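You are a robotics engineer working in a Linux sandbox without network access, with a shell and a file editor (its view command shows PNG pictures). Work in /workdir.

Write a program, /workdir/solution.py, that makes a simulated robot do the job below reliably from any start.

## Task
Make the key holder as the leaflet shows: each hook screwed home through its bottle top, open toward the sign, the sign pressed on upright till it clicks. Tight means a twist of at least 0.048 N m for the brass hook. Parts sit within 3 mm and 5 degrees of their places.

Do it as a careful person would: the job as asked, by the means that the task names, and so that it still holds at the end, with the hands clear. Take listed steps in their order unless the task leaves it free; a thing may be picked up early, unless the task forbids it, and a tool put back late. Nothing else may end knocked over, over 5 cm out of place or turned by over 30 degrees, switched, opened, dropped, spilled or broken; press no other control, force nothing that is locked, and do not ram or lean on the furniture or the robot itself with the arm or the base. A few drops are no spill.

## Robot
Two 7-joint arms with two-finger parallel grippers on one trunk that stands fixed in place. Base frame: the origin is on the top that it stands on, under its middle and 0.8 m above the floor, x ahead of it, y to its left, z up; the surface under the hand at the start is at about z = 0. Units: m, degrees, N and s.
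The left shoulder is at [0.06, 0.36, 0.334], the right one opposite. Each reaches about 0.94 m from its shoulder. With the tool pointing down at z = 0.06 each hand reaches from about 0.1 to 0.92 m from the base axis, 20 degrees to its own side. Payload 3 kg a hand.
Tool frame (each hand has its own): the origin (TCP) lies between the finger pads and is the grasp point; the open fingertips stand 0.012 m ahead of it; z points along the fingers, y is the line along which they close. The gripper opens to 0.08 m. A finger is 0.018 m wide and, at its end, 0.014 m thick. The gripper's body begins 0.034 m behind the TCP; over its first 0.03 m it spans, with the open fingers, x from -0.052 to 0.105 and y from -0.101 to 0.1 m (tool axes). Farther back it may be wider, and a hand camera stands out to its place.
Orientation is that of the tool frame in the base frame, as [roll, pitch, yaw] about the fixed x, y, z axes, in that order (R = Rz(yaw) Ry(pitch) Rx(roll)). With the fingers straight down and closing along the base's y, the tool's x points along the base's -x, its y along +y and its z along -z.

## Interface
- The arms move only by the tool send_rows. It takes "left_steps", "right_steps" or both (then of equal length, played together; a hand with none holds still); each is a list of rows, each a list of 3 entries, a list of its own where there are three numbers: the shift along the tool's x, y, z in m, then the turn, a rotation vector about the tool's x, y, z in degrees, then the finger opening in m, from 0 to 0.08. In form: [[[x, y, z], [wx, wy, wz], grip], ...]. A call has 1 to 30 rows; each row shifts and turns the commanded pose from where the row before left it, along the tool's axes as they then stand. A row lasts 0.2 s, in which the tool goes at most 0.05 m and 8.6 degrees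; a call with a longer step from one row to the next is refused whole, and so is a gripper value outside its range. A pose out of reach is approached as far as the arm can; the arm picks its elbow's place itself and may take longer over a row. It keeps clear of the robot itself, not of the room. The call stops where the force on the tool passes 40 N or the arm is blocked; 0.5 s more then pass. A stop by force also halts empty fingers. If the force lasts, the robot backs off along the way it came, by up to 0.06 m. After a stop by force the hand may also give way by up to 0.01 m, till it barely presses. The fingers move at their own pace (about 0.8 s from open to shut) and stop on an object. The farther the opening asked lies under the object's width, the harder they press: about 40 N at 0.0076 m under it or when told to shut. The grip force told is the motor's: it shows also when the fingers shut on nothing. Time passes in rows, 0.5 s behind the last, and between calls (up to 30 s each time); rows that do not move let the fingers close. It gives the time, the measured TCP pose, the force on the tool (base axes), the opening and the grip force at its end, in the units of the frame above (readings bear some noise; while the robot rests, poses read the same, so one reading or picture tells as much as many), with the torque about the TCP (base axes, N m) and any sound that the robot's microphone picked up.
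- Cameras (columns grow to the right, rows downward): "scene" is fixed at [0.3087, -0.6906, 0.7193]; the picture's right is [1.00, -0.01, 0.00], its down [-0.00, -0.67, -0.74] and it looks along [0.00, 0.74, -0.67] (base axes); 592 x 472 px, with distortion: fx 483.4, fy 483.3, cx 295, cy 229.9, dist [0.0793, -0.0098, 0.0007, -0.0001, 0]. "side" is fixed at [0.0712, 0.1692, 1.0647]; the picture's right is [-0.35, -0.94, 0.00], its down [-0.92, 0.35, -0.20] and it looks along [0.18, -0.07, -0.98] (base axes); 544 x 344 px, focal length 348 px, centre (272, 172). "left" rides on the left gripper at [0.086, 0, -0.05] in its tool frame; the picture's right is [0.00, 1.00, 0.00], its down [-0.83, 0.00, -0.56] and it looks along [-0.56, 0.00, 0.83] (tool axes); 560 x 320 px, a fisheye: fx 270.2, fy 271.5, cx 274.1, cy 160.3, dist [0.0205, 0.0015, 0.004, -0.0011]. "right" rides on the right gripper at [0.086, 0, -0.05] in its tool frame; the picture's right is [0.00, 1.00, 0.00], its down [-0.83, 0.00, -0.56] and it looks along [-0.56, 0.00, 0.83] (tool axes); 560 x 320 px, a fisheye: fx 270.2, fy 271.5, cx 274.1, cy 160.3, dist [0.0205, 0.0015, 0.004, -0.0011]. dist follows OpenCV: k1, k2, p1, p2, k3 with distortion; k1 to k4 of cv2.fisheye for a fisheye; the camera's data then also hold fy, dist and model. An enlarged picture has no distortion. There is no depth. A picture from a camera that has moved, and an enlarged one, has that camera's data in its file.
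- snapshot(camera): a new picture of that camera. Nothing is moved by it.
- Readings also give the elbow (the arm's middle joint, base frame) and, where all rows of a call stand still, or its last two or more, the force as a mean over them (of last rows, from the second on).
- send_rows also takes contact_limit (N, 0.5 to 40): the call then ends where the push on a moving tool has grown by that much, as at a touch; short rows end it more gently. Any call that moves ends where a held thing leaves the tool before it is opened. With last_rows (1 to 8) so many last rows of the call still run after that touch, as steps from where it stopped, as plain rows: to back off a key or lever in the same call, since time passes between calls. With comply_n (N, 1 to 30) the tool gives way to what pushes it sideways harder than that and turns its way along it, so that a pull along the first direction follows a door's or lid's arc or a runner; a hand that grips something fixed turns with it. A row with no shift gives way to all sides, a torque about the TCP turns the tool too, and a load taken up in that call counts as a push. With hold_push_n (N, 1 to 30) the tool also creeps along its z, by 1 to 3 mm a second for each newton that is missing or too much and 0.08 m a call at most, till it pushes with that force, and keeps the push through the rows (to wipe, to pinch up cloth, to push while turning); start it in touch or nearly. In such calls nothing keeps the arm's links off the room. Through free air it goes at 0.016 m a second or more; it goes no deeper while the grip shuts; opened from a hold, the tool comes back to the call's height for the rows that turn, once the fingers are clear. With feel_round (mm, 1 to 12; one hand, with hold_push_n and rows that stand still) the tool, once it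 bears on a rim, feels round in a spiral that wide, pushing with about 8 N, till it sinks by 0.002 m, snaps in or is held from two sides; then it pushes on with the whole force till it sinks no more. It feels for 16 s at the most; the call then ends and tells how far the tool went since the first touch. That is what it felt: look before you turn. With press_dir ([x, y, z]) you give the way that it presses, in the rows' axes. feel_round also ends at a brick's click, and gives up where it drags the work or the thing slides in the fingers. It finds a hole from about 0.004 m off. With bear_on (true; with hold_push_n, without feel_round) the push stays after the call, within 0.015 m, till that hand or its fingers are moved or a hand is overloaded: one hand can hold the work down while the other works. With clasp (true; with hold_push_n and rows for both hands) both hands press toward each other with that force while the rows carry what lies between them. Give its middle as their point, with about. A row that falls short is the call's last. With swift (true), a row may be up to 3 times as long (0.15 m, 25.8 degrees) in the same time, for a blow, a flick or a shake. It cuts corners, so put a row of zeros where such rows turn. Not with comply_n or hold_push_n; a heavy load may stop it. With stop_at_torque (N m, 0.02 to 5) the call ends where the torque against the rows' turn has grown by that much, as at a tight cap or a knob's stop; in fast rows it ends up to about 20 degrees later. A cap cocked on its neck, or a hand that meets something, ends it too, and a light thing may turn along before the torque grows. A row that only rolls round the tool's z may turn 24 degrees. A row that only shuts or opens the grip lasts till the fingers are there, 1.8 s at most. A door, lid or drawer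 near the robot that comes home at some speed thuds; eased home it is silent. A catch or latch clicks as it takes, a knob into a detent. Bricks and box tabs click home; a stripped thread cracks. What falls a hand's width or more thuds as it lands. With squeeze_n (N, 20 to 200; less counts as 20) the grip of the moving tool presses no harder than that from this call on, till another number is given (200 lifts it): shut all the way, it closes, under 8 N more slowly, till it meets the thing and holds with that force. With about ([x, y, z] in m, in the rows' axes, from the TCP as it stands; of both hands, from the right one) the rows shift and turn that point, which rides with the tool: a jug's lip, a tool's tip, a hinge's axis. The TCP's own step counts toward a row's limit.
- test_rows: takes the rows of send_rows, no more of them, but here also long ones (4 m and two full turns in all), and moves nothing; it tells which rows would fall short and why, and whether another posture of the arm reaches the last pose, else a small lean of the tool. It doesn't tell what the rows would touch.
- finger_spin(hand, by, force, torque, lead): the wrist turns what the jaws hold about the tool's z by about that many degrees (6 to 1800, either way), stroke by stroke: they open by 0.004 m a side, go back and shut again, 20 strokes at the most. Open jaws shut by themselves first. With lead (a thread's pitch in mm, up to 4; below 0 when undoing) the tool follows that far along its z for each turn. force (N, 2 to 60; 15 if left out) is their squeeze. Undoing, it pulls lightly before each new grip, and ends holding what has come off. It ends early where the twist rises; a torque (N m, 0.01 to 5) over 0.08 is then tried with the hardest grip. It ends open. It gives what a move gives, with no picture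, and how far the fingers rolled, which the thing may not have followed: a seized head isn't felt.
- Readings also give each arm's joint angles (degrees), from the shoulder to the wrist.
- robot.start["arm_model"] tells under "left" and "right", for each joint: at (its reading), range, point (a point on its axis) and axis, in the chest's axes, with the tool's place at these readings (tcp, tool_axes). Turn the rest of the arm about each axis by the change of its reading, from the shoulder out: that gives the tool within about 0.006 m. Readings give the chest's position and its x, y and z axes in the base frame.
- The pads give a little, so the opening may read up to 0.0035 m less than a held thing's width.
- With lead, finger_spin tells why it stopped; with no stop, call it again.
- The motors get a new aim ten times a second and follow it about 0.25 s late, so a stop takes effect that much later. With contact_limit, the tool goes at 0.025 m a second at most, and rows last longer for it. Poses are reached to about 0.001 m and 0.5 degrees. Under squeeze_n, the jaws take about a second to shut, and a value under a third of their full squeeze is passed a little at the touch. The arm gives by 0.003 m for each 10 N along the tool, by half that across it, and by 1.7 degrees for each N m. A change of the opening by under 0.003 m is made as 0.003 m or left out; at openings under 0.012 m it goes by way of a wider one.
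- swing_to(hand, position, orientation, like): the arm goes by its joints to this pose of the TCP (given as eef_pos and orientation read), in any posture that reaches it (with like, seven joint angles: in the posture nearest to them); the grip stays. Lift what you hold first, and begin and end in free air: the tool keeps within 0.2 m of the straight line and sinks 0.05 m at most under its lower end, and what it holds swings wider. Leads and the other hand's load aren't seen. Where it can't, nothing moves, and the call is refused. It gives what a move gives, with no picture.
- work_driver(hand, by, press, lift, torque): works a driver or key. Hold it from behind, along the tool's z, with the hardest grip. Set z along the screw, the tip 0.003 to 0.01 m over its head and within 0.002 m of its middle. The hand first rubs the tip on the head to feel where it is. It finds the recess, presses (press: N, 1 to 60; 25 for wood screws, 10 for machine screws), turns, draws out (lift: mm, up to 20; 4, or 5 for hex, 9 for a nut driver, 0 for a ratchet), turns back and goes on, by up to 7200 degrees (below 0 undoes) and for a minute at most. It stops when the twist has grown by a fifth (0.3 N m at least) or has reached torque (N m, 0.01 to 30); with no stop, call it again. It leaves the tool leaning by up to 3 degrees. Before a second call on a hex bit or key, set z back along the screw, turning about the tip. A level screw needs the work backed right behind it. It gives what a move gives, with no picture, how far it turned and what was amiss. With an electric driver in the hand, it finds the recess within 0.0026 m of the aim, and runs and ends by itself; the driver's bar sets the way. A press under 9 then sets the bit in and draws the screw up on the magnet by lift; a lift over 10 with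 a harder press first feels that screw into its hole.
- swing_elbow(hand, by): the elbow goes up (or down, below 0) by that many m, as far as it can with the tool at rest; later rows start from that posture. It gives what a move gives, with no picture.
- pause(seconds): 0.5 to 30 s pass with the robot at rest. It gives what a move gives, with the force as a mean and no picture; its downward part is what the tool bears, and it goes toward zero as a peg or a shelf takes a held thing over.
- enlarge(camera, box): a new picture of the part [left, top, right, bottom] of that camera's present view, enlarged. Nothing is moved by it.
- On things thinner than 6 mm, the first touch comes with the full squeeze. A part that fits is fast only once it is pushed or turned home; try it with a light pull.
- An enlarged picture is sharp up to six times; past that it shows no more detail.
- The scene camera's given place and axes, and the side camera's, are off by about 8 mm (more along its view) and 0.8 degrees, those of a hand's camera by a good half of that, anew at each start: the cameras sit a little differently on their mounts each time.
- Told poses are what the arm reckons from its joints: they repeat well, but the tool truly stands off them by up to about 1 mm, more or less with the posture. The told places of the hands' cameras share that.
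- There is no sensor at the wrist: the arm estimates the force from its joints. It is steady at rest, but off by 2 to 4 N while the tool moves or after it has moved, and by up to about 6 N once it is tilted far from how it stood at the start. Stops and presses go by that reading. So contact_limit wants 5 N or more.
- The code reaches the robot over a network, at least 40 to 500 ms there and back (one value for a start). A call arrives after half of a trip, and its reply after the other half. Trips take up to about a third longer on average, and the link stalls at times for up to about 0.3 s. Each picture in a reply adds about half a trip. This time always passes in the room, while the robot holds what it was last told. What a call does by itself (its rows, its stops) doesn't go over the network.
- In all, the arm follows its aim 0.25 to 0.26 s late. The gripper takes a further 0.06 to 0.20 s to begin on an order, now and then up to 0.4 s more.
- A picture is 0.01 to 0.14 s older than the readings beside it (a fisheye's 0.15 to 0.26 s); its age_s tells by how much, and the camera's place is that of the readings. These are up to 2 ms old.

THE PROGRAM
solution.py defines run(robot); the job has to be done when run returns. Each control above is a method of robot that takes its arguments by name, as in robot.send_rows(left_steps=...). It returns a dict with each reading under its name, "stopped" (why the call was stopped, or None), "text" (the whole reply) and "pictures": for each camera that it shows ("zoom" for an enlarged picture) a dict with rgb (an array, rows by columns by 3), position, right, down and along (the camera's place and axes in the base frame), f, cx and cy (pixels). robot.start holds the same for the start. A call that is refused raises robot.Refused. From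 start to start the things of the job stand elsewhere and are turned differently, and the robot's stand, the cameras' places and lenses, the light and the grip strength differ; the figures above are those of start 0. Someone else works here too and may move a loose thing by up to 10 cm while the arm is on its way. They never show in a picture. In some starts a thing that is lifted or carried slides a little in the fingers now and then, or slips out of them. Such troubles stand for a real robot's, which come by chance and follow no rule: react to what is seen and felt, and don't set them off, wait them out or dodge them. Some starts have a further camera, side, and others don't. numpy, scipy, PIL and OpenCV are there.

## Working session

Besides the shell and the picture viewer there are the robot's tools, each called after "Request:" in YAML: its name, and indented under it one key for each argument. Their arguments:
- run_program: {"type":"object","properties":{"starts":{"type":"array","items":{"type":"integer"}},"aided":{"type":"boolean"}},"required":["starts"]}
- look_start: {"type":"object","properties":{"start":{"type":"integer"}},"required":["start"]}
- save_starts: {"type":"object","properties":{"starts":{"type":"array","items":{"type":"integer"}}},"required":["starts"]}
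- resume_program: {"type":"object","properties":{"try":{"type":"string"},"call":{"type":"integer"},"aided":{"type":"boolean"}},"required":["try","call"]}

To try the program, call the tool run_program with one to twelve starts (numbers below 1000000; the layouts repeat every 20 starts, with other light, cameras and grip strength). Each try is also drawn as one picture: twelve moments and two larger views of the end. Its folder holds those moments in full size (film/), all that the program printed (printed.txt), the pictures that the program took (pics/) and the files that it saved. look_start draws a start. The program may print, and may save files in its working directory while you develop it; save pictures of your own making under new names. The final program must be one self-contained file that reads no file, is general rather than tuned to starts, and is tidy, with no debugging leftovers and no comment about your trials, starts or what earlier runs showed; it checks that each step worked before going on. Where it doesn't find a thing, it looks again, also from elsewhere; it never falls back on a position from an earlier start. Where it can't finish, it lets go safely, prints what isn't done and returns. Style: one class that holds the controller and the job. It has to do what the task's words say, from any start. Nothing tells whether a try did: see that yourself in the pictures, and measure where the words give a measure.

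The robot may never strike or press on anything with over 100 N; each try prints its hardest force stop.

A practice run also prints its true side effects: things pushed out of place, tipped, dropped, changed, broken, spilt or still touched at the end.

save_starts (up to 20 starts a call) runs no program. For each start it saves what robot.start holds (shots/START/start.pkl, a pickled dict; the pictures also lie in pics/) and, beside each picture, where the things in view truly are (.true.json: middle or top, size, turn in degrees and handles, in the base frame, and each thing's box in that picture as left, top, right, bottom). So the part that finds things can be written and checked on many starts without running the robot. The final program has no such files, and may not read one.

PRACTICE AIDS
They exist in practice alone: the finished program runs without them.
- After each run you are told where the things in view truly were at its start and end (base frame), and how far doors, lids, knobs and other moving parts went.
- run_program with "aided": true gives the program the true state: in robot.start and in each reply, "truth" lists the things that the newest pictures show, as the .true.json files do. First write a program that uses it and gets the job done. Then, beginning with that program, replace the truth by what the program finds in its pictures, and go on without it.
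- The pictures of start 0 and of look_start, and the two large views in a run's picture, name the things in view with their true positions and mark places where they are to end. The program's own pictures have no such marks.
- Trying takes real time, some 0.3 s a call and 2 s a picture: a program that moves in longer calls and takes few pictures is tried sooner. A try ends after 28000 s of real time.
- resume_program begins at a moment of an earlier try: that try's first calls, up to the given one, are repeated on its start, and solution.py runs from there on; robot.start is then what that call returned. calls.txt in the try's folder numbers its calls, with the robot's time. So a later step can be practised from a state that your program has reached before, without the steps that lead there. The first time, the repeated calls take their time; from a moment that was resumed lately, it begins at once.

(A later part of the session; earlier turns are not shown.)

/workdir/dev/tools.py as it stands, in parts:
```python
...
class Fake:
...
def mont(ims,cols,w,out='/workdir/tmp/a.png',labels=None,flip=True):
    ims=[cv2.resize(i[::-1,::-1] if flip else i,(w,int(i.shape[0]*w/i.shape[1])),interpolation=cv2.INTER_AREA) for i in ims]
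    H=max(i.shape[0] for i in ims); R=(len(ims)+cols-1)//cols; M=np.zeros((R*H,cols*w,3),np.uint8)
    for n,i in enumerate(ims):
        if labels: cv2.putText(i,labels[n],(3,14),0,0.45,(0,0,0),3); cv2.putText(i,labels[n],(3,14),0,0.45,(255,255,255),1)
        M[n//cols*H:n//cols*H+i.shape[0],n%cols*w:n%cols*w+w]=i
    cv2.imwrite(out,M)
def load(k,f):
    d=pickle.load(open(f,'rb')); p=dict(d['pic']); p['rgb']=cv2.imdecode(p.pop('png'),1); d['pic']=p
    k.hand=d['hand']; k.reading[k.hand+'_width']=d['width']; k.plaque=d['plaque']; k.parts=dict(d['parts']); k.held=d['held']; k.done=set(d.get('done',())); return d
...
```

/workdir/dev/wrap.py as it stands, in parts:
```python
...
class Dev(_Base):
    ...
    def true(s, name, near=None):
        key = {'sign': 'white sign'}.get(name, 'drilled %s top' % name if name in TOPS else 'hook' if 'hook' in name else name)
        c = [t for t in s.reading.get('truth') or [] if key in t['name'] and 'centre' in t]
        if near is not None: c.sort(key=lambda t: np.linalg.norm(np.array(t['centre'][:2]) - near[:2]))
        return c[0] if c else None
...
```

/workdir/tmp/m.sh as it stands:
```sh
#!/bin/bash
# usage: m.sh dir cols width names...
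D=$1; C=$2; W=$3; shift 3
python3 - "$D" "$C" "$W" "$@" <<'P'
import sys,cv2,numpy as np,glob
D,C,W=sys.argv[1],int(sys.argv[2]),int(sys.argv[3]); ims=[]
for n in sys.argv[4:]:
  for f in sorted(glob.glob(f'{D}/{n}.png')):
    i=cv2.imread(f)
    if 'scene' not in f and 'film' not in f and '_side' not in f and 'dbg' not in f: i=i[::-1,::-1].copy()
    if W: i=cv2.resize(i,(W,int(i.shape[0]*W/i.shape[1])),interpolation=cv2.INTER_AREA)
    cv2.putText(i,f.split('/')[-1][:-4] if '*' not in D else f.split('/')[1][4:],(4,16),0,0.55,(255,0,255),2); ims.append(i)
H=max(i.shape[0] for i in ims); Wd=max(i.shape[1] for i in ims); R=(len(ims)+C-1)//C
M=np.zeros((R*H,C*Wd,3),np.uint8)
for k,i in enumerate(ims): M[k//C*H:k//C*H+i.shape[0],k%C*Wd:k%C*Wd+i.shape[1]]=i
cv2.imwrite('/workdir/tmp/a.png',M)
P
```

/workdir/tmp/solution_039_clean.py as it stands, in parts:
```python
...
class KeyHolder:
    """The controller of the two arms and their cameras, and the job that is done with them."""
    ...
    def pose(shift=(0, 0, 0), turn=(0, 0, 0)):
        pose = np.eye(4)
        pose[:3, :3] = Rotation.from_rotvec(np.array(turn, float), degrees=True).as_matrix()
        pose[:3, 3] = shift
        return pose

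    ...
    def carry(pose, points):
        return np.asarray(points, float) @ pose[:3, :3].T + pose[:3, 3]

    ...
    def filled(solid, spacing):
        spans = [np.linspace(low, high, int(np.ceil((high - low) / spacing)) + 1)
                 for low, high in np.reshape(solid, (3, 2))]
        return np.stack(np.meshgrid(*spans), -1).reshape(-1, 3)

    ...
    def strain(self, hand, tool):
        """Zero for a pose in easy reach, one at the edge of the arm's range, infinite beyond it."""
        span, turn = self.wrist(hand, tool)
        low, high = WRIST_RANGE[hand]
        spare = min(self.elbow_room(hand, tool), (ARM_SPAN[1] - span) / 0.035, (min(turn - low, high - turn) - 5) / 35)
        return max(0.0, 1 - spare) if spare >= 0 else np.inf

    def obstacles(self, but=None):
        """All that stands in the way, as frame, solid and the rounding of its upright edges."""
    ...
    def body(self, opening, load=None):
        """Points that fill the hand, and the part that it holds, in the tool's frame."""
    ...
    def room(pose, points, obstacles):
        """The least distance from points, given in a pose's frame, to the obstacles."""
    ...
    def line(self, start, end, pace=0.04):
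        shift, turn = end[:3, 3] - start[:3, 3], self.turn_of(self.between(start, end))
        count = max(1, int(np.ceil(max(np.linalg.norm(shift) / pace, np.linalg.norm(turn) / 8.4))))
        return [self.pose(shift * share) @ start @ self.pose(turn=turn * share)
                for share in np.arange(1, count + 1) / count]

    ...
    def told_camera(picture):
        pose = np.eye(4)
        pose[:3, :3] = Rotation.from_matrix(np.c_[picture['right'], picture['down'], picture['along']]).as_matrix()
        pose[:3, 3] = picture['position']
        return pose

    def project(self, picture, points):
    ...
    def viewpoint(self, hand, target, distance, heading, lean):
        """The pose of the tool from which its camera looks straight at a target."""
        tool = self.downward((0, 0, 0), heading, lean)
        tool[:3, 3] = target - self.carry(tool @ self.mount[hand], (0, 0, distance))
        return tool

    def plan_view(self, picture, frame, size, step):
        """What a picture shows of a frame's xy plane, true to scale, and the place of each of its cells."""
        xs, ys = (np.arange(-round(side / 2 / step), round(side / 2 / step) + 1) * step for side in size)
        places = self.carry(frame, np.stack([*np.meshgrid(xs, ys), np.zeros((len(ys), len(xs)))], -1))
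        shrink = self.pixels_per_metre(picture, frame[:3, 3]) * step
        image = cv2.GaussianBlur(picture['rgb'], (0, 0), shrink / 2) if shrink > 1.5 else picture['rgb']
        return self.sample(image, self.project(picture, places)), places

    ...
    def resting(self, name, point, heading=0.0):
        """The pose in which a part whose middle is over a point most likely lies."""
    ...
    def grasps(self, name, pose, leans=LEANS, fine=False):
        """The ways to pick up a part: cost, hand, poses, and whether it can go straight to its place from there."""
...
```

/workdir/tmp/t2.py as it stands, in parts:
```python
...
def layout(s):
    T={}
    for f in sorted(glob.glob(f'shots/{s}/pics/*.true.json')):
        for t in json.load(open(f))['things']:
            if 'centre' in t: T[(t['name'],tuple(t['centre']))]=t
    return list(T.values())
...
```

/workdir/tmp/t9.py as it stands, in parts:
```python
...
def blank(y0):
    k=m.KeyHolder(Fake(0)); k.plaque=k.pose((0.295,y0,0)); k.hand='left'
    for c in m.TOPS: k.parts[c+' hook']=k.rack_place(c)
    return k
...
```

View /workdir/tmp/a.png

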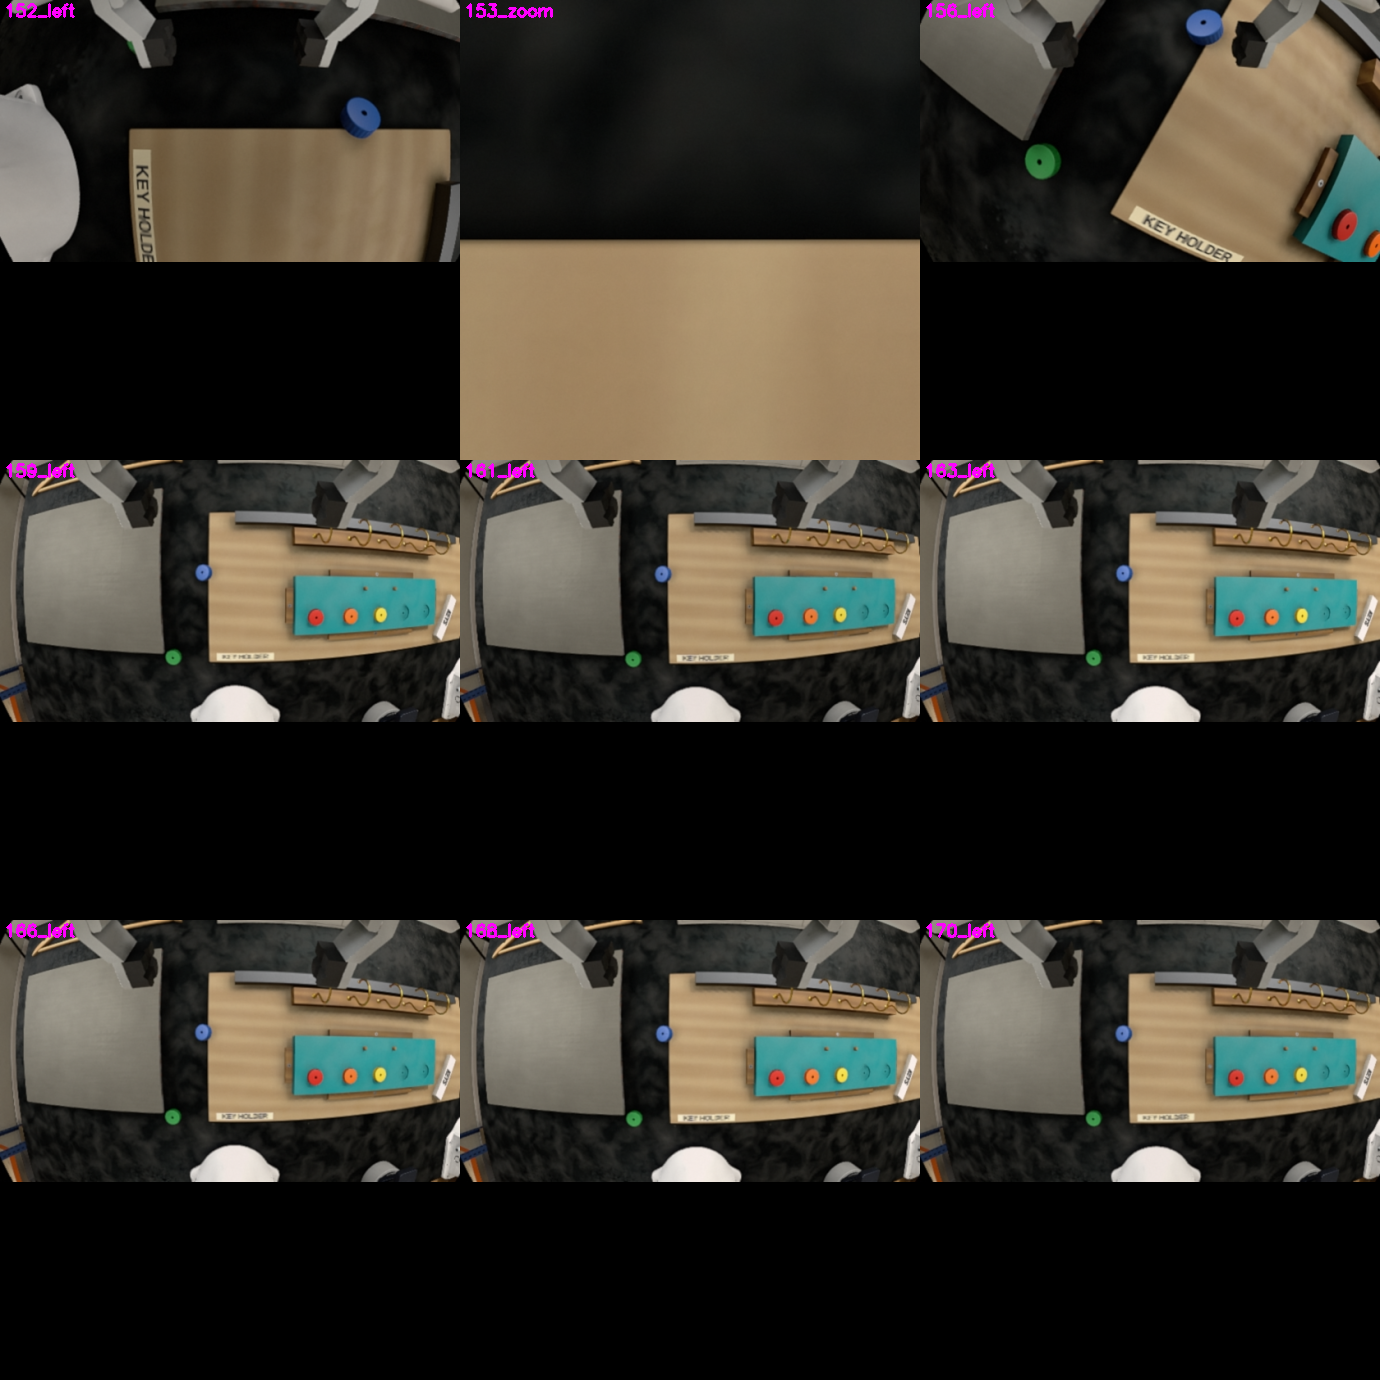

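```bash
cd /workdir && cat runs/039_start119/pics/159_left.json | cut -c1-900; echo; cat > tmp/t11.py <<'E'
import sys; sys.path.insert(0,'/workdir/tmp'); sys.path.insert(0,'/workdir/dev')
from t2 import *
from t9 import blank
k=blank(0.06)
k.parts['green']=k.pose((0.192,0.482,0))
k.parts['blue']=k.resting('blue',(0.357,0.418,0.012))
print(len(k.grasps('green',k.parts['green'])), len(k.grasps('green',k.parts['green'],m.FINE_LEANS,True)))
before=k.parts['green']; obstacles,points=k.obstacles(),k.body(0.08)
for hand in m.SIDE:
  for lean in (0,17,34,55):
    print(hand,lean,[('%.1f'%k.strain(hand,t), round(k.room(t,points,obstacles)*1e3)) for t in [k.viewpoint(hand,before[:3,3],0.17,h,lean) for h in range(0,360,30)]])
E
python3 tmp/t11.py
```

```text
{"position": [0.323, 0.3611, 0.4201], "right": [-0.0011, 1.0, -0.0012], "down": [1.0, 0.0011, 0.0002], "along": [0.0002, -0.0012, -1.0], "f": 270.2, "cx": 274.1, "cy": 160.3, "fy": 271.5, "dist": [0.0205, 0.0015, 0.004, -0.0011], "model": "fisheye", "age_s": 0.169}

0 0
left 0 [('inf', 29), ('inf', 29), ('inf', 29), ('inf', 30), ('inf', 29), ('inf', 29), ('inf', 29), ('inf', 29), ('inf', 29), ('inf', 40), ('inf', 29), ('inf', 29)]
left 17 [('inf', 25), ('inf', 25), ('inf', 31), ('inf', 45), ('inf', 31), ('inf', 25), ('inf', 25), ('inf', 25), ('inf', 25), ('inf', 26), ('inf', 25), ('inf', 25)]
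left 34 [('inf', 15), ('inf', 22), ('inf', 39), ('inf', 62), ('inf', 36), ('inf', 15), ('0.4', 15), ('0.1', 15), ('0.1', 15), ('0.5', 15), ('inf', 15), ('inf', 15)]
left 55 [('inf', 12), ('inf', 29), ('inf', 36), ('inf', 34), ('inf', 34), ('0.0', 11), ('0.0', 0), ('0.0', 0), ('0.0', 0), ('0.0', 0), ('0.0', 0), ('inf', 0)]
right 0 [('inf', 28), ('inf', 28), ('inf', 28), ('inf', 30), ('inf', 28), ('inf', 28), ('inf', 28), ('inf', 28), ('inf', 28), ('inf', 40), ('inf', 28), ('inf', 28)]
right 17 [('inf', 25), ('inf', 25), ('inf', 31), ('inf', 45), ('inf', 30), ('inf', 25), ('inf', 25), ('inf', 25), ('inf', 25), ('inf', 26), ('inf', 25), ('inf', 25)]
right 34 [('inf', 15), ('inf', 22), ('inf', 39), ('inf', 62), ('inf', 36), ('inf', 16), ('inf', 15), ('inf', 15), ('inf', 15), ('inf', 15), ('inf', 15), ('inf', 15)]
right 55 [('inf', 11), ('inf', 29), ('inf', 36), ('inf', 35), ('inf', 35), ('inf', 11), ('inf', 0), ('inf', 0), ('inf', 0), ('inf', 0), ('inf', 0), ('inf', 0)]
```

```bash
cd /workdir && cat > tmp/t12.py <<'E'
import sys; sys.path.insert(0,'/workdir/tmp'); sys.path.insert(0,'/workdir/dev')
from t2 import *
ims=[]
for s in sys.argv[1:]:
    f=Fake(int(s)); k=m.KeyHolder(f)
    for cam in ('scene',):
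        p=f.start['pictures'][cam]; p={**p,'eye':k.told_camera(p)}
        im=cv2.resize(p['rgb'][:,:,::-1],None,fx=2,fy=2,interpolation=cv2.INTER_CUBIC)
        for h in m.SIDE:
            for so in m.HAND+[m.FOREARM]:
                c=k.project(p,k.carry(k.aim[h],k.filled(so,1)))*2
                cv2.polylines(im,[cv2.convexHull(c.astype(np.int32))],True,(255,0,255),1)
        ims.append(im)
    print(s,np.round(k.aim['left'][:3,3],3),np.round(k.aim['right'][:3,3],3),np.round(p['position'],2))
mont(ims,2,700,flip=False)
E
python3 tmp/t12.py 0 3 7 11
```

```text
0 [0.526 0.43  0.262] [ 0.581 -0.044  0.283] [ 0.31 -0.69  0.72]
3 [0.619 0.237 0.274] [ 0.557 -0.322  0.302] [0.17 0.65 0.72]
7 [0.432 0.302 0.359] [ 0.645 -0.045  0.32 ] [0.26 0.8  0.66]
11 [0.504 0.431 0.342] [ 0.555 -0.119  0.253] [0.17 0.77 0.7 ]
```

View /workdir/tmp/a.png

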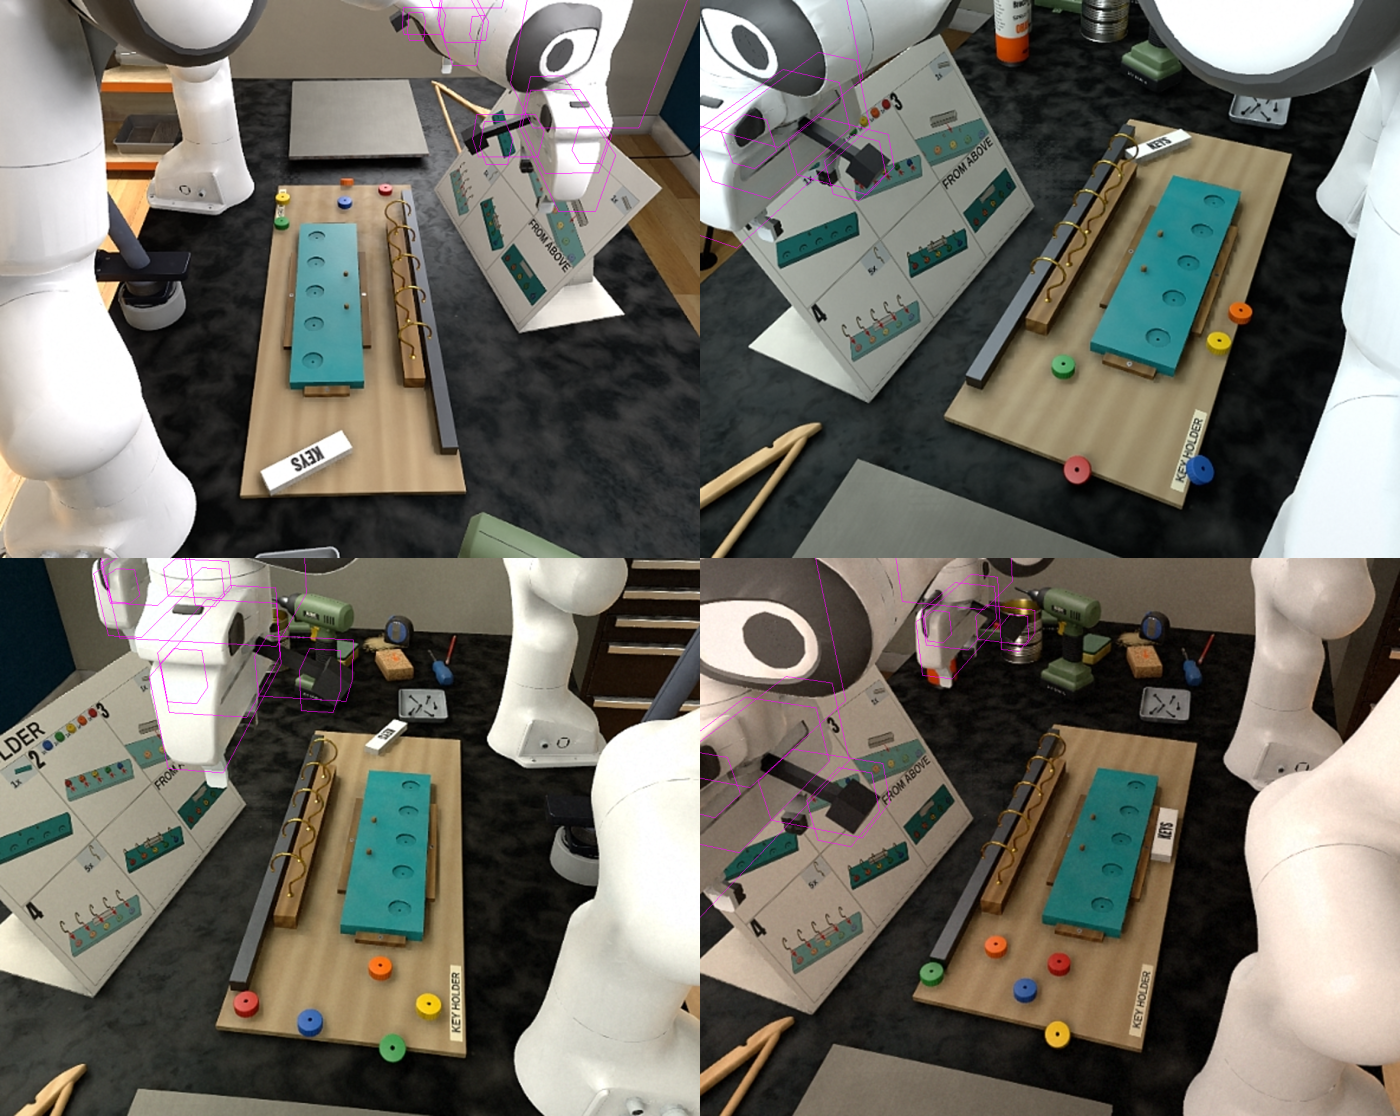

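```bash
cd /workdir && python3 - <<'E'
import json,glob
seen=set()
for s in (0,3,7,16,19):
  for f in glob.glob(f'shots/{s}/pics/*.true.json'):
    for t in json.load(open(f))['things']:
        if s==0 and t['name'] not in seen or 'silver' in t['name'] and (s,t['name']) not in seen:
            seen.add(t['name']); seen.add((s,t['name'])); print(s,{k:v for k,v in t.items() if k not in('box',)})
E
ls runs/039_start105/pics | grep png | tr '\n' ' '
```

```text
0 {'name': 'drilled red top', 'centre': [0.417, 0.331, 0.015], 'size': [0.03, 0.03, 0.012], 'yaw': 70.0, 'tilt': 0, 'foot_top_z': [0.009, 0.021]}
0 {'name': 'drilled orange top', 'centre': [0.335, 0.367, 0.012], 'size': [0.03, 0.03, 0.012], 'yaw': -54.0, 'tilt': 29, 'foot_top_z': [-0.003, 0.027]}
0 {'name': 'drilled yellow top', 'centre': [0.199, 0.3, 0.015], 'size': [0.03, 0.03, 0.012], 'yaw': -75.0, 'tilt': 0, 'foot_top_z': [0.009, 0.021]}
0 {'name': 'drilled green top', 'centre': [0.202, 0.217, 0.015], 'size': [0.03, 0.03, 0.012], 'yaw': 52.0, 'tilt': 0, 'foot_top_z': [0.009, 0.021]}
0 {'name': 'drilled blue top', 'centre': [0.329, 0.286, 0.015], 'size': [0.03, 0.03, 0.012], 'yaw': 120.0, 'tilt': 0, 'foot_top_z': [0.009, 0.021]}
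0 {'name': 'brass hook', 'centre': [0.425, 0.16, 0.061], 'size': [0.01, 0.05, 0.098], 'yaw': -90.0, 'tilt': 0, 'foot_top_z': [0.012, 0.11]}
0 {'name': 'white sign', 'centre': [0.27, -0.3, 0.016], 'size': [0.12, 0.03, 0.014], 'yaw': -152.0, 'tilt': 0, 'foot_top_z': [0.009, 0.023]}
0 {'name': 'key holder leaflet', 'centre': [0.661, 0.158, 0.133], 'size': [0.42, 0.193, 0.265], 'yaw': -78.0, 'tilt': 0, 'foot_top_z': [0.0, 0.265]}
0 {'name': 'wooden hanger', 'centre': [0.668, 0.649, 0.006], 'size': [0.447, 0.012, 0.153], 'yaw': -88.0, 'tilt': 90, 'foot_top_z': [0.0, 0.012]}
0 {'name': 'silver top board', 'centre': [0.36, 0.645, 0.024], 'size': [0.389, 0.321, 0.009], 'yaw': -89.0, 'tilt': 0, 'foot_top_z': [0.02, 0.029]}
0 {'name': 'key holder board', 'centre': [0.33, 0.01, 0.017], 'size': [0.7, 0.29, 0.033], 'yaw': -90.0, 'tilt': 0, 'foot_top_z': [0.0, 0.033]}
0 {'name': 'teal plaque', 'centre': [0.295, 0.01, 0.022], 'size': [0.38, 0.11, 0.026], 'yaw': -90.0, 'tilt': 0, 'foot_top_z': [0.009, 0.035]}
19 {'name': 'silver top board', 'centre': [0.36, 0.695, 0.024], 'size': [0.389, 0.321, 0.009], 'yaw': -89.0, 'tilt': 0, 'foot_top_z': [0.02, 0.029]}
000_left.png 000_right.png 000_scene.png 000_side.png 007_left.png 010_left.png 012_left.png 015_left.png 017_left.png 021_right.png 024_right.png 026_right.png 029_right.png 031_right.png 035_right.png 036_zoom.png 048_zoom.png 056_right.png 057_zoom.png 061_right.png 062_zoom.png 074_zoom.png 081_right.png 082_zoom.png 086_right.png 087_zoom.png 099_zoom.png 107_right.png 108_zoom.png 112_right.png 113_zoom.png 116_right.png 117_zoom.png 135_right.png 136_zoom.png 147_zoom.png 155_right.png 156_zoom.png 162_right.png 163_zoom.png 169_right.png 170_zoom.png 177_left.png 178_zoom.png 184_right.png 185_zoom.png 200_zoom.png 206_left.png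 207_zoom.png 212_left.png 216_left.png 226_left.png 227_zoom.png 235_left.png 257_zoom.png 264_zoom.png 273_zoom.png 280_zoom.png 288_zoom.png 339_zoom.png 342_zoom.png 349_zoom.png 400_zoom.png 403_zoom.png 410_zoom.png 418_zoom.png 427_zoom.png 477_zoom.png 480_zoom.png 487_zoom.png 536_zoom.png 540_zoom.png 547_zoom.png 595_zoom.png 
```

```bash
cd /workdir && cat > tmp/t13.py <<'E'
import sys; sys.path.insert(0,'/workdir/tmp'); sys.path.insert(0,'/workdir/dev')
from t2 import *
import collections
E=collections.defaultdict(list)
for s in range(20):
    L=layout(s); y0=np.mean([t['centre'][1] for t in L if 'brass' in t['name']])
    for t in L:
        if any(w in t['name'] for w in ('drilled','brass','sign')) or 'size' not in t: continue
        a=np.radians(t.get('yaw',0)); R=np.array([[np.cos(a),-np.sin(a)],[np.sin(a),np.cos(a)]]); sz=np.array(t['size'])
        h=sz[:2]/2 if t.get('tilt',0)<45 else sz[[0,2]]/2
        c=np.array([[1,1],[1,-1],[-1,1],[-1,-1]])*h@R.T+t['centre'][:2]-(0.295,y0)
        E[t['name']].append([c[:,0].min(),c[:,0].max(),c[:,1].min(),c[:,1].max(),*t.get('foot_top_z',(0,0))])
for n,v in E.items():
    v=np.array(v); print('%-28s'%n,len(v),np.round([v[:,0].min(),v[:,1].max(),v[:,2].min(),v[:,3].max(),v[:,4].min(),v[:,5].max()],3))
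k=m.KeyHolder(Fake(19)); p=json.load(open('runs/039_start119/pics/159_left.json')); p['rgb']=cv2.imread('runs/039_start119/pics/159_left.png')[:,:,::-1].copy(); p['eye']=k.told_camera(p)
v,c=k.plan_view(p,k.pose((0.295,0.06+0.35,0.029)),(0.6,0.4),0.001); v=v[:,:,::-1].copy()
for y in (0.43,0.44,0.45): cv2.line(v,(0,int(200+(y-0.35)*1000)),(600,int(200+(y-0.35)*1000)),(255,0,255),1)
cv2.line(v,(200,0),(200,400),(255,0,255),1)
cv2.imwrite('tmp/a.png',cv2.resize(v,None,fx=1.5,fy=1.5))
E
python3 tmp/t13.py
```

```text
key holder leaflet           20 [ 0.21   0.575 -0.154  0.4    0.     0.265]
wooden hanger                10 [0.289 0.457 0.413 0.865 0.    0.012]
silver top board             12 [-0.102  0.232  0.435  0.835  0.02   0.029]
key holder board             16 [-0.11   0.18  -0.35   0.35   0.     0.033]
teal plaque                  10 [-0.055  0.055 -0.19   0.19   0.009  0.035]
cordless screwdriver         8 [ 0.088  0.298 -0.627 -0.407  0.044  0.217]
orange spray paint can       1 [ 0.442  0.508 -0.513 -0.447  0.     0.18 ]
```

View /workdir/tmp/a.png

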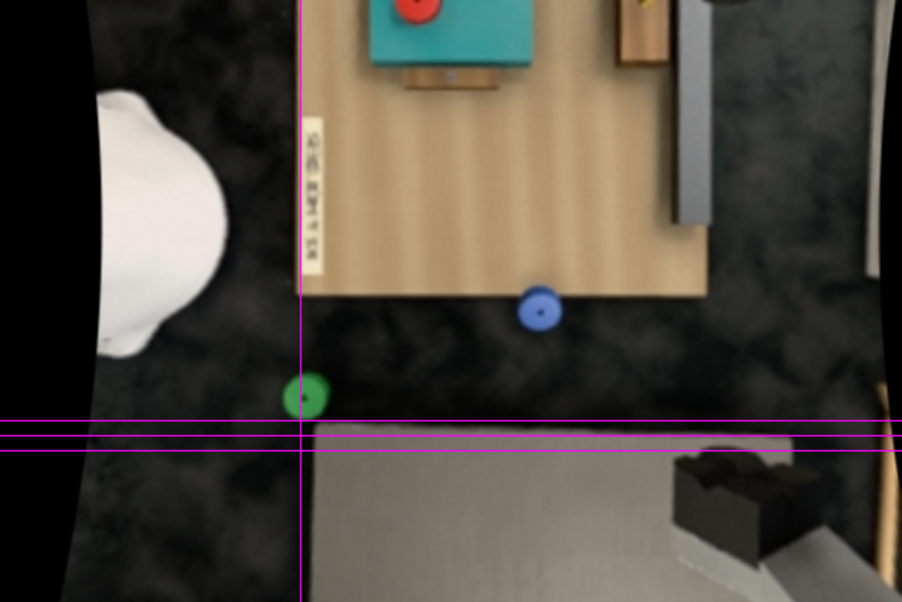

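```bash
cd /workdir && cat > tmp/t14.py <<'E'
import sys; sys.path.insert(0,'/workdir/tmp'); sys.path.insert(0,'/workdir/dev')
from t2 import *
for s in range(20):
    for t in layout(s):
        if 'cordless' in t['name'] or 'battery' in t['name']: print(s,t['name'],t['centre'],t['size'],t['yaw'],t['foot_top_z']); 
    if s>8: break
k=m.KeyHolder(Fake(19)); f='runs/039_start119/pics/021_right'; p=json.load(open(f+'.json')); p['rgb']=cv2.imread(f+'.png')[:,:,::-1].copy(); p['eye']=k.told_camera(p); print(p['position'])
fs=sorted(glob.glob('runs/039_start119/film/*'));print(fs)
out=[]
for z in (0.02,0.18):
    v,c=k.plan_view(p,k.pose((0.295+0.05,0.06-0.45,z)),(0.6,0.5),0.001); v=v[:,:,::-1].copy()
    for x0,x1,y1 in ((0.09,0.7,-0.46),(-0.11,0.09,-0.48)): cv2.rectangle(v,(int(300+(x0-.05)*1e3),0),(int(300+(x1-.05)*1e3),int(250+(y1+.45)*1e3)),(255,0,255),1)
    out.append(v)
cv2.imwrite('tmp/a.png',np.hstack(out))
E
python3 tmp/t14.py
```

```text
2 cordless screwdriver [0.488, -0.607, 0.13] [0.146, 0.055, 0.172] -28.0 [0.044, 0.217]
3 cordless screwdriver [0.488, -0.607, 0.13] [0.146, 0.055, 0.172] -28.0 [0.044, 0.217]
4 cordless screwdriver [0.488, -0.557, 0.13] [0.146, 0.055, 0.172] -28.0 [0.044, 0.217]
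8 cordless screwdriver [0.488, -0.607, 0.13] [0.146, 0.055, 0.172] -28.0 [0.044, 0.217]
9 cordless screwdriver [0.488, -0.607, 0.13] [0.146, 0.055, 0.172] -28.0 [0.044, 0.217]
[0.3225, -0.0908, 0.4198]
['runs/039_start119/film/00_0s.png', 'runs/039_start119/film/01_30s.png', 'runs/039_start119/film/02_62s.png', 'runs/039_start119/film/03_96s.png', 'runs/039_start119/film/04_121s.png', 'runs/039_start119/film/05_152s.png', 'runs/039_start119/film/06_194s.png', 'runs/039_start119/film/07_243s.png', 'runs/039_start119/film/08_306s.png', 'runs/039_start119/film/09_406s.png', 'runs/039_start119/film/10_504s.png', 'runs/039_start119/film/11_598s.png']
```

View /workdir/tmp/a.png

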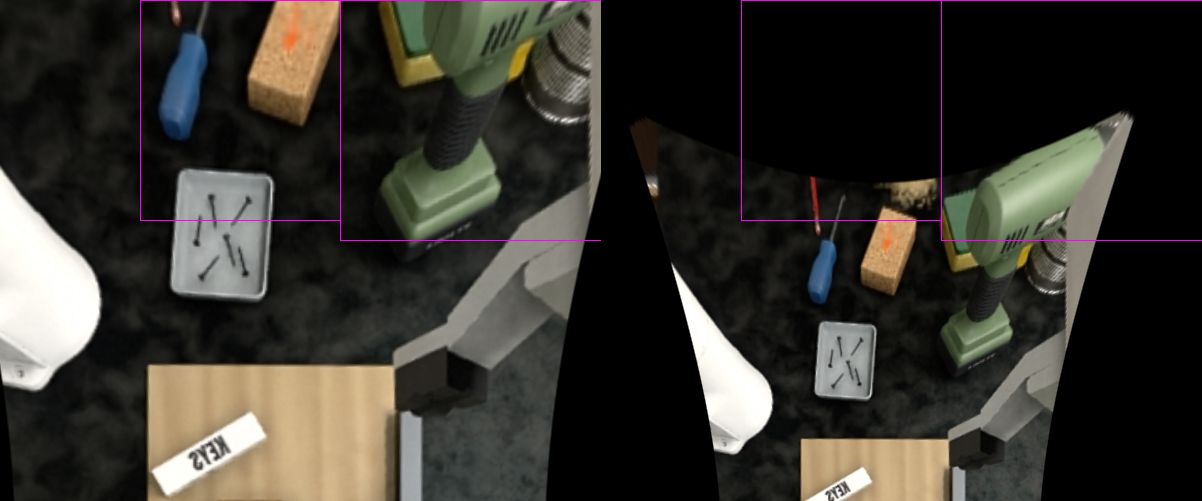

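```bash
cd /workdir && cat > tmp/t15.py <<'E'
import sys; sys.path.insert(0,'/workdir/tmp'); sys.path.insert(0,'/workdir/dev')
from t2 import *
k=m.KeyHolder(Fake(19)); out=[]; lab=[]
for d in sorted(glob.glob('runs/039_start*')):
    s=int(d.split('start')[1]); y0=np.mean([t['centre'][1] for t in layout(s%20) if 'brass' in t['name']])
    f=sorted(glob.glob(d+'/pics/0[12]*_right.png'))[0][:-4]
    p=json.load(open(f+'.json')); p['rgb']=cv2.imread(f+'.png')[:,:,::-1].copy(); p['eye']=k.told_camera(p)
    v,c=k.plan_view(p,k.pose((0.295+0.05,y0-0.43,0.009)),(0.42,0.3),0.001); v=v[:,:,::-1].copy()
    for y in (-0.35,-0.4,-0.45): cv2.line(v,(0,int(150+(y+.43)*1e3)),(420,int(150+(y+.43)*1e3)),(255,0,255),1)
    out.append(v); lab.append(str(s))
mont(out,3,421,labels=lab,flip=False)
E
python3 tmp/t15.py
```

```text
(no output)
```

View /workdir/tmp/a.png

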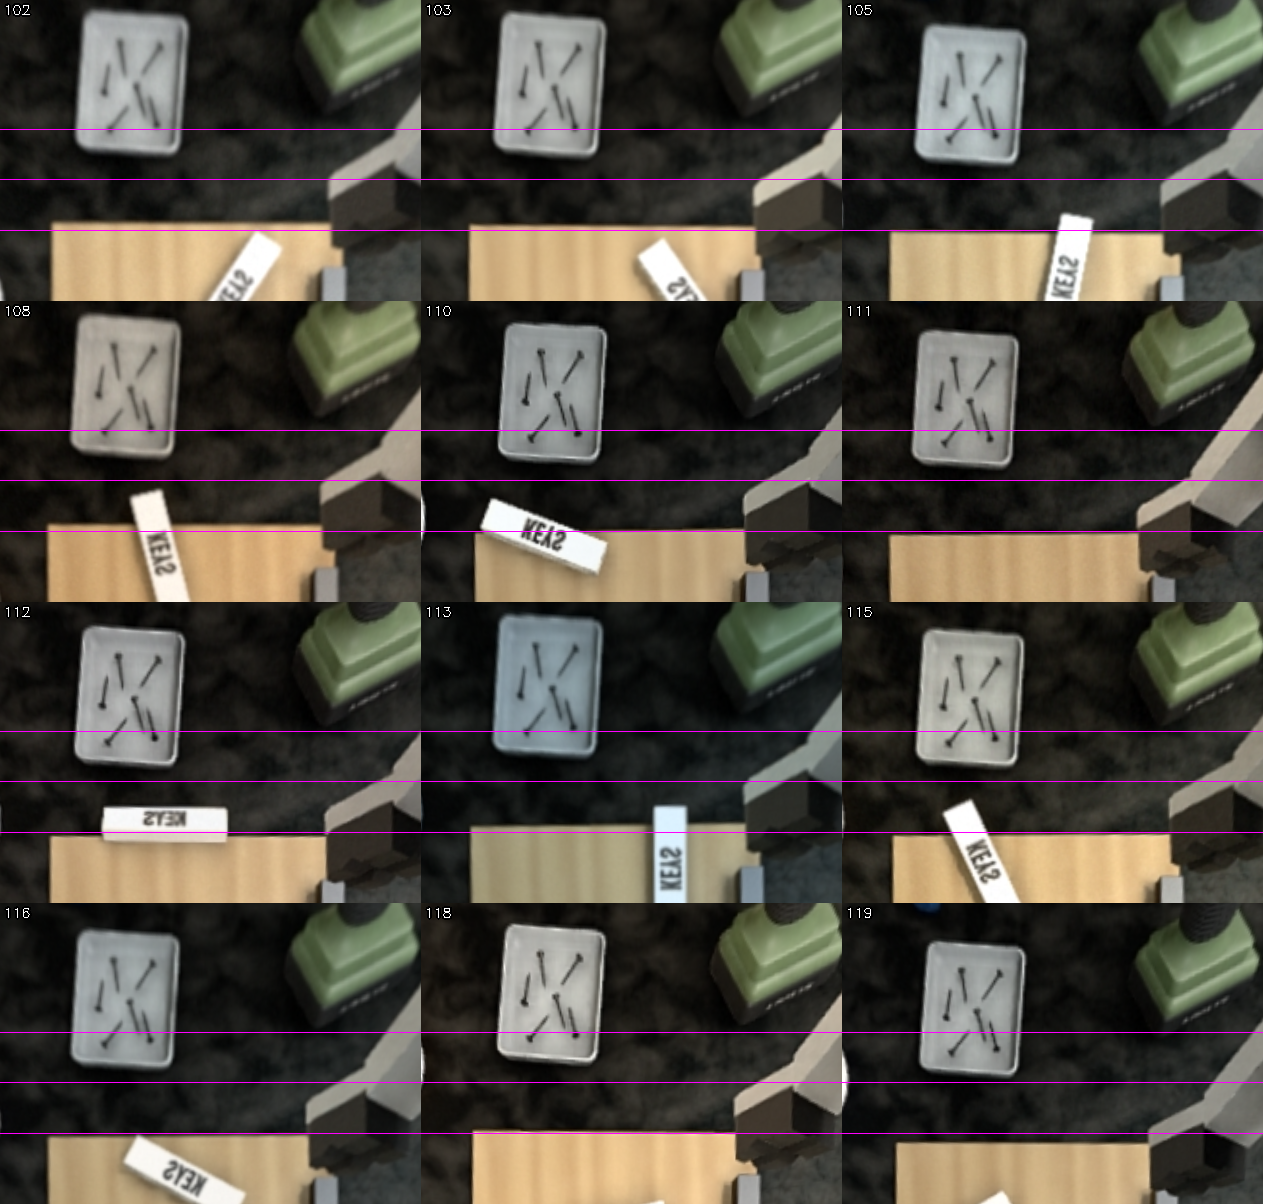

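```bash
cd /workdir && awk '{printf "%s:%s%s ", $1, $2, ($4=="send_rows"?"":"["substr($4,1,4)"]")}' runs/039_start105/calls.txt | fold -w 220 | head -16; bash tmp/m.sh runs/039_start105/pics 5 270 147_zoom 155_right 156_zoom 162_right 163_zoom 169_right 170_zoom 177_left 178_zoom 184_right 185_zoom 200_zoom 257_zoom 264_zoom 273_zoom 280_zoom 288_zoom 410_zoom 418_zoom 427_zoom
```

```text
1:1.0 2:2.8 3:3.6 4:7.4 5:11.0 6:11.1[snap] 7:13.4 8:13.4[snap] 9:15.3 10:15.4[snap] 11:18.6 12:18.7[snap] 13:21.8 14:21.9[snap] 15:30.3 16:33.9 17:34.0[snap] 18:36.4 19:36.5[snap] 20:38.4 21:38.5[snap] 22:41.5 23:41.6[s
nap] 24:44.9 25:44.9[snap] 26:49.5[test] 27:52.5 28:52.5[snap] 29:53.1[enla] 30:54.9[test] 31:56.2 32:57.6 33:58.5 34:60.5 35:61.7 36:62.7 37:63.0[test] 38:65.2 39:65.3[enla] 40:66.8 41:67.8 42:70.2 43:71.2 44:72.5 45:72
.6[snap] 46:73.2[enla] 47:74.4[test] 48:78.2 49:78.3[snap] 50:78.8[enla] 51:79.9[test] 52:81.2 53:82.6 54:83.6 55:85.6 56:86.8 57:87.8 58:88.0[test] 59:90.5 60:90.5[enla] 61:92.1 62:93.0 63:95.4 64:97.4 65:98.8 66:98.8[s
nap] 67:99.3[enla] 68:101.1[test] 69:103.2 70:103.2[snap] 71:103.6[enla] 72:105.3[test] 73:106.6 74:108.0 75:108.9 76:110.9 77:112.1 78:113.1 79:113.3[test] 80:115.8 81:115.8[enla] 82:117.4 83:118.3 84:120.8 85:122.2 86:
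123.4 87:124.8 88:124.9[snap] 89:125.3[enla] 90:127.0[test] 91:131.4 92:131.5[snap] 93:131.8[enla] 94:134.4[test] 95:136.2 96:136.3[snap] 97:136.6[enla] 98:138.0[test] 99:139.3 100:140.7 101:141.7 102:143.7 103:144.8 104
:145.8 105:151.9[test] 106:153.9 107:156.7 108:157.7 109:159.1 110:161.0[test] 111:162.6 112:162.7[snap] 113:163.0[enla] 114:165.1[test] 115:166.4 116:167.8 117:168.8 118:170.8 119:171.9 120:172.9 121:173.2[test] 122:175
.2 123:175.3[enla] 124:176.8 125:177.8 126:180.2 127:181.3 128:182.8[test] 129:184.6 130:184.7[snap] 131:185.1[enla] 132:187.2[test] 133:191.1 134:191.5[test] 135:195.8 136:195.9[snap] 137:196.1[enla] 138:198.5[test] 139
:198.7[test] 140:205.4 141:208.0 142:208.0[snap] 143:208.3[enla] 144:210.5[test] 145:217.3 146:219.1 147:219.2[test] 148:223.1 149:223.2[snap] 150:223.4[enla] 151:229.2 152:229.4[test] 153:236.3 154:238.1 155:238.2[snap]
 156:238.4[enla] 157:247.4 158:249.2 159:249.3[test] 160:253.2 161:254.5 162:255.9 163:257.1 164:259.1 165:260.3 166:261.2 167:261.6[test] 168:266.3 169:266.4[enla] 170:268.0 171:269.0 172:271.4 173:272.4 174:273.7 175:2
73.8[snap] 176:274.1[enla] 177:275.2[test] 178:281.9 179:283.1 180:283.2[snap] 181:284.2[test] 182:289.9 183:290.0[snap] 184:290.9[test] 185:292.2 186:293.6 187:294.6 188:296.6 189:297.6 190:298.6 191:298.7[test] 192:301
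.6 193:301.6[snap] 194:301.8[enla] 195:303.1 196:304.5 197:305.5 198:308.5 199:309.5 200:310.9 201:311.0[snap] 202:311.2[test] 203:314.7 204:315.9 205:317.4 206:318.4 207:320.4 208:321.4 209:322.4 210:323.4 211:324.3 212
:325.3 213:326.3 214:327.3 215:328.3 216:329.9 217:331.1 218:335.7 219:335.9[test] 220:341.1 221:341.2[enla] 222:344.0 223:345.0 224:346.5 225:347.7 226:349.9 227:351.9 228:352.0[enla] 229:354.1 230:355.3 231:356.3 232:3
59.5 233:360.8 234:362.8 235:364.4 236:364.5[enla] 237:366.4 238:367.5 239:370.8 240:372.0 241:374.0 242:375.6 243:375.7[enla] 244:378.0 245:379.2 246:382.6 247:383.8 248:385.8 249:387.4 250:387.5[enla] 251:389.8 252:391
.0 253:392.0 254:395.6 255:400.8 256:402.2 257:403.4 258:404.4 259:408.1 260:410.0 261:412.6 262:418.0 263:419.2 264:421.4 265:426.8 266:428.7 267:430.9 268:436.8 269:438.7 270:440.9 271:446.3 272:448.4 273:451.4 274:458
.0 275:459.9 276:463.0 277:468.9 278:470.8 279:473.0 280:478.4 281:479.6 282:482.2 283:487.9 284:490.0 285:492.2 286:498.1 287:500.0 288:503.4 289:509.5 290:511.6 291:514.1 292:514.9 293:516.5 294:517.5 295:519.9 296:520
.0[enla] 297:521.1[test] 298:524.8 299:524.8[enla] 300:527.7 301:528.7 302:530.3 303:531.5 304:533.9 305:535.9 306:536.0[enla] 307:538.2 308:539.4 309:540.3 310:543.8 311:549.1 312:550.9 313:552.1 314:553.1 315:556.9 316
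```

View /workdir/tmp/a.png

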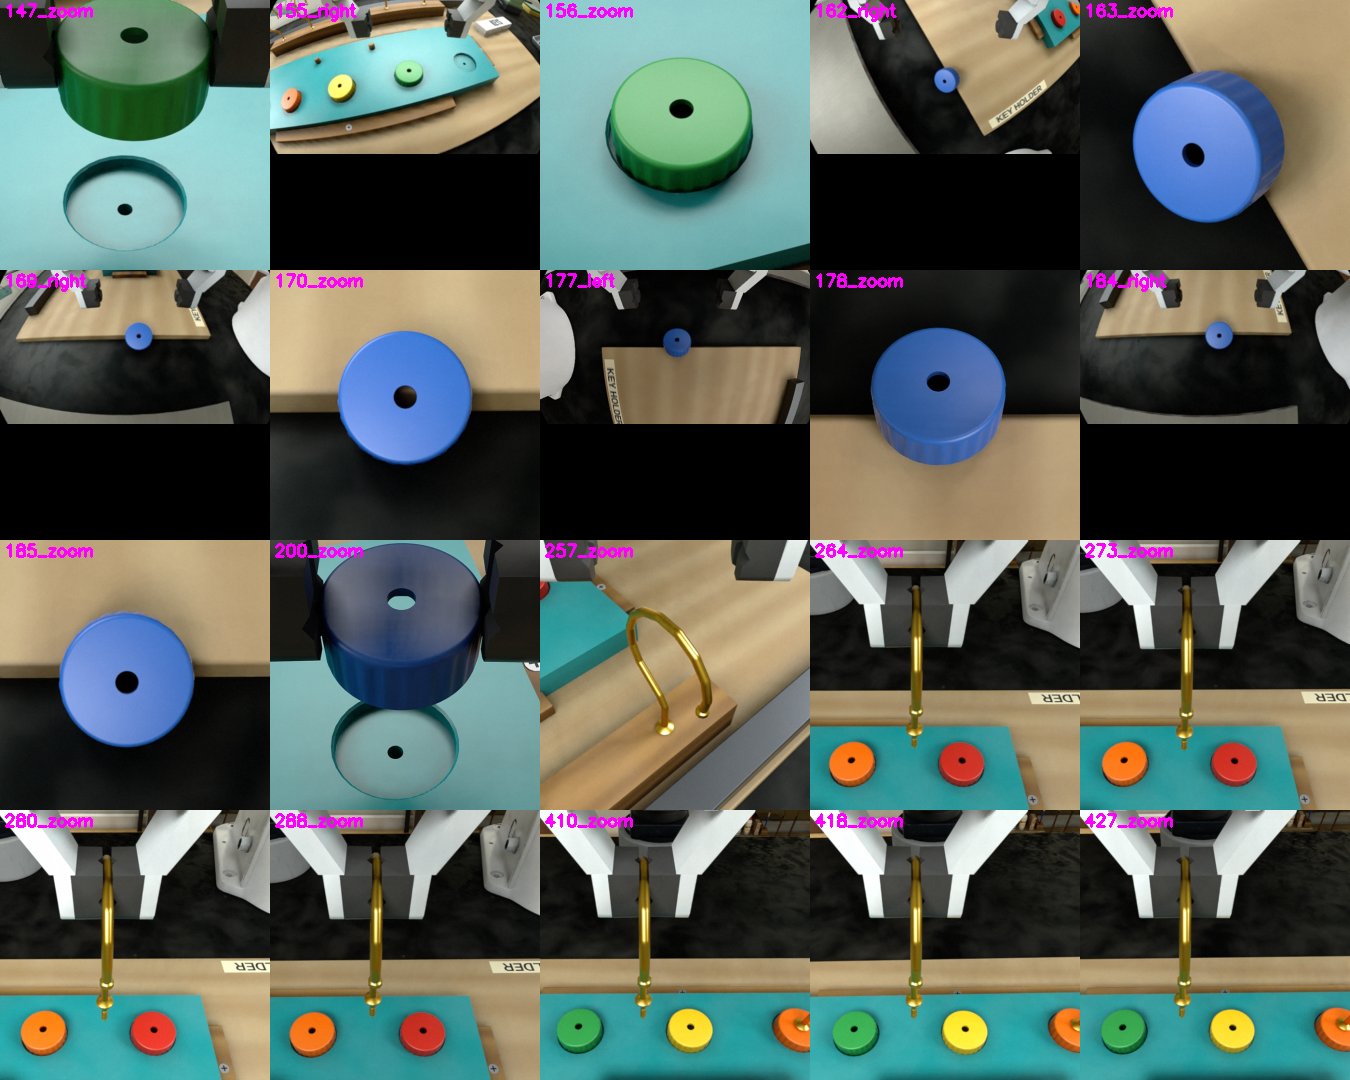

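```bash
cd /workdir && cat > solution.py <<'E'
def run(robot):
    print(robot.start['text'])
    print([(t['name'], t.get('centre'), t.get('tilt')) for t in robot.start.get('truth', []) if 'green' in t['name']])
    r = robot.send_rows(right_steps=[[[0, 0, 0], [0, 0, 0], 0.038]])
    print('\n'.join(l for l in r['text'].split('\n') if not l.startswith(('left', 'chest'))))
    robot.snapshot(camera='right')
E
```

```text
(no output)
```

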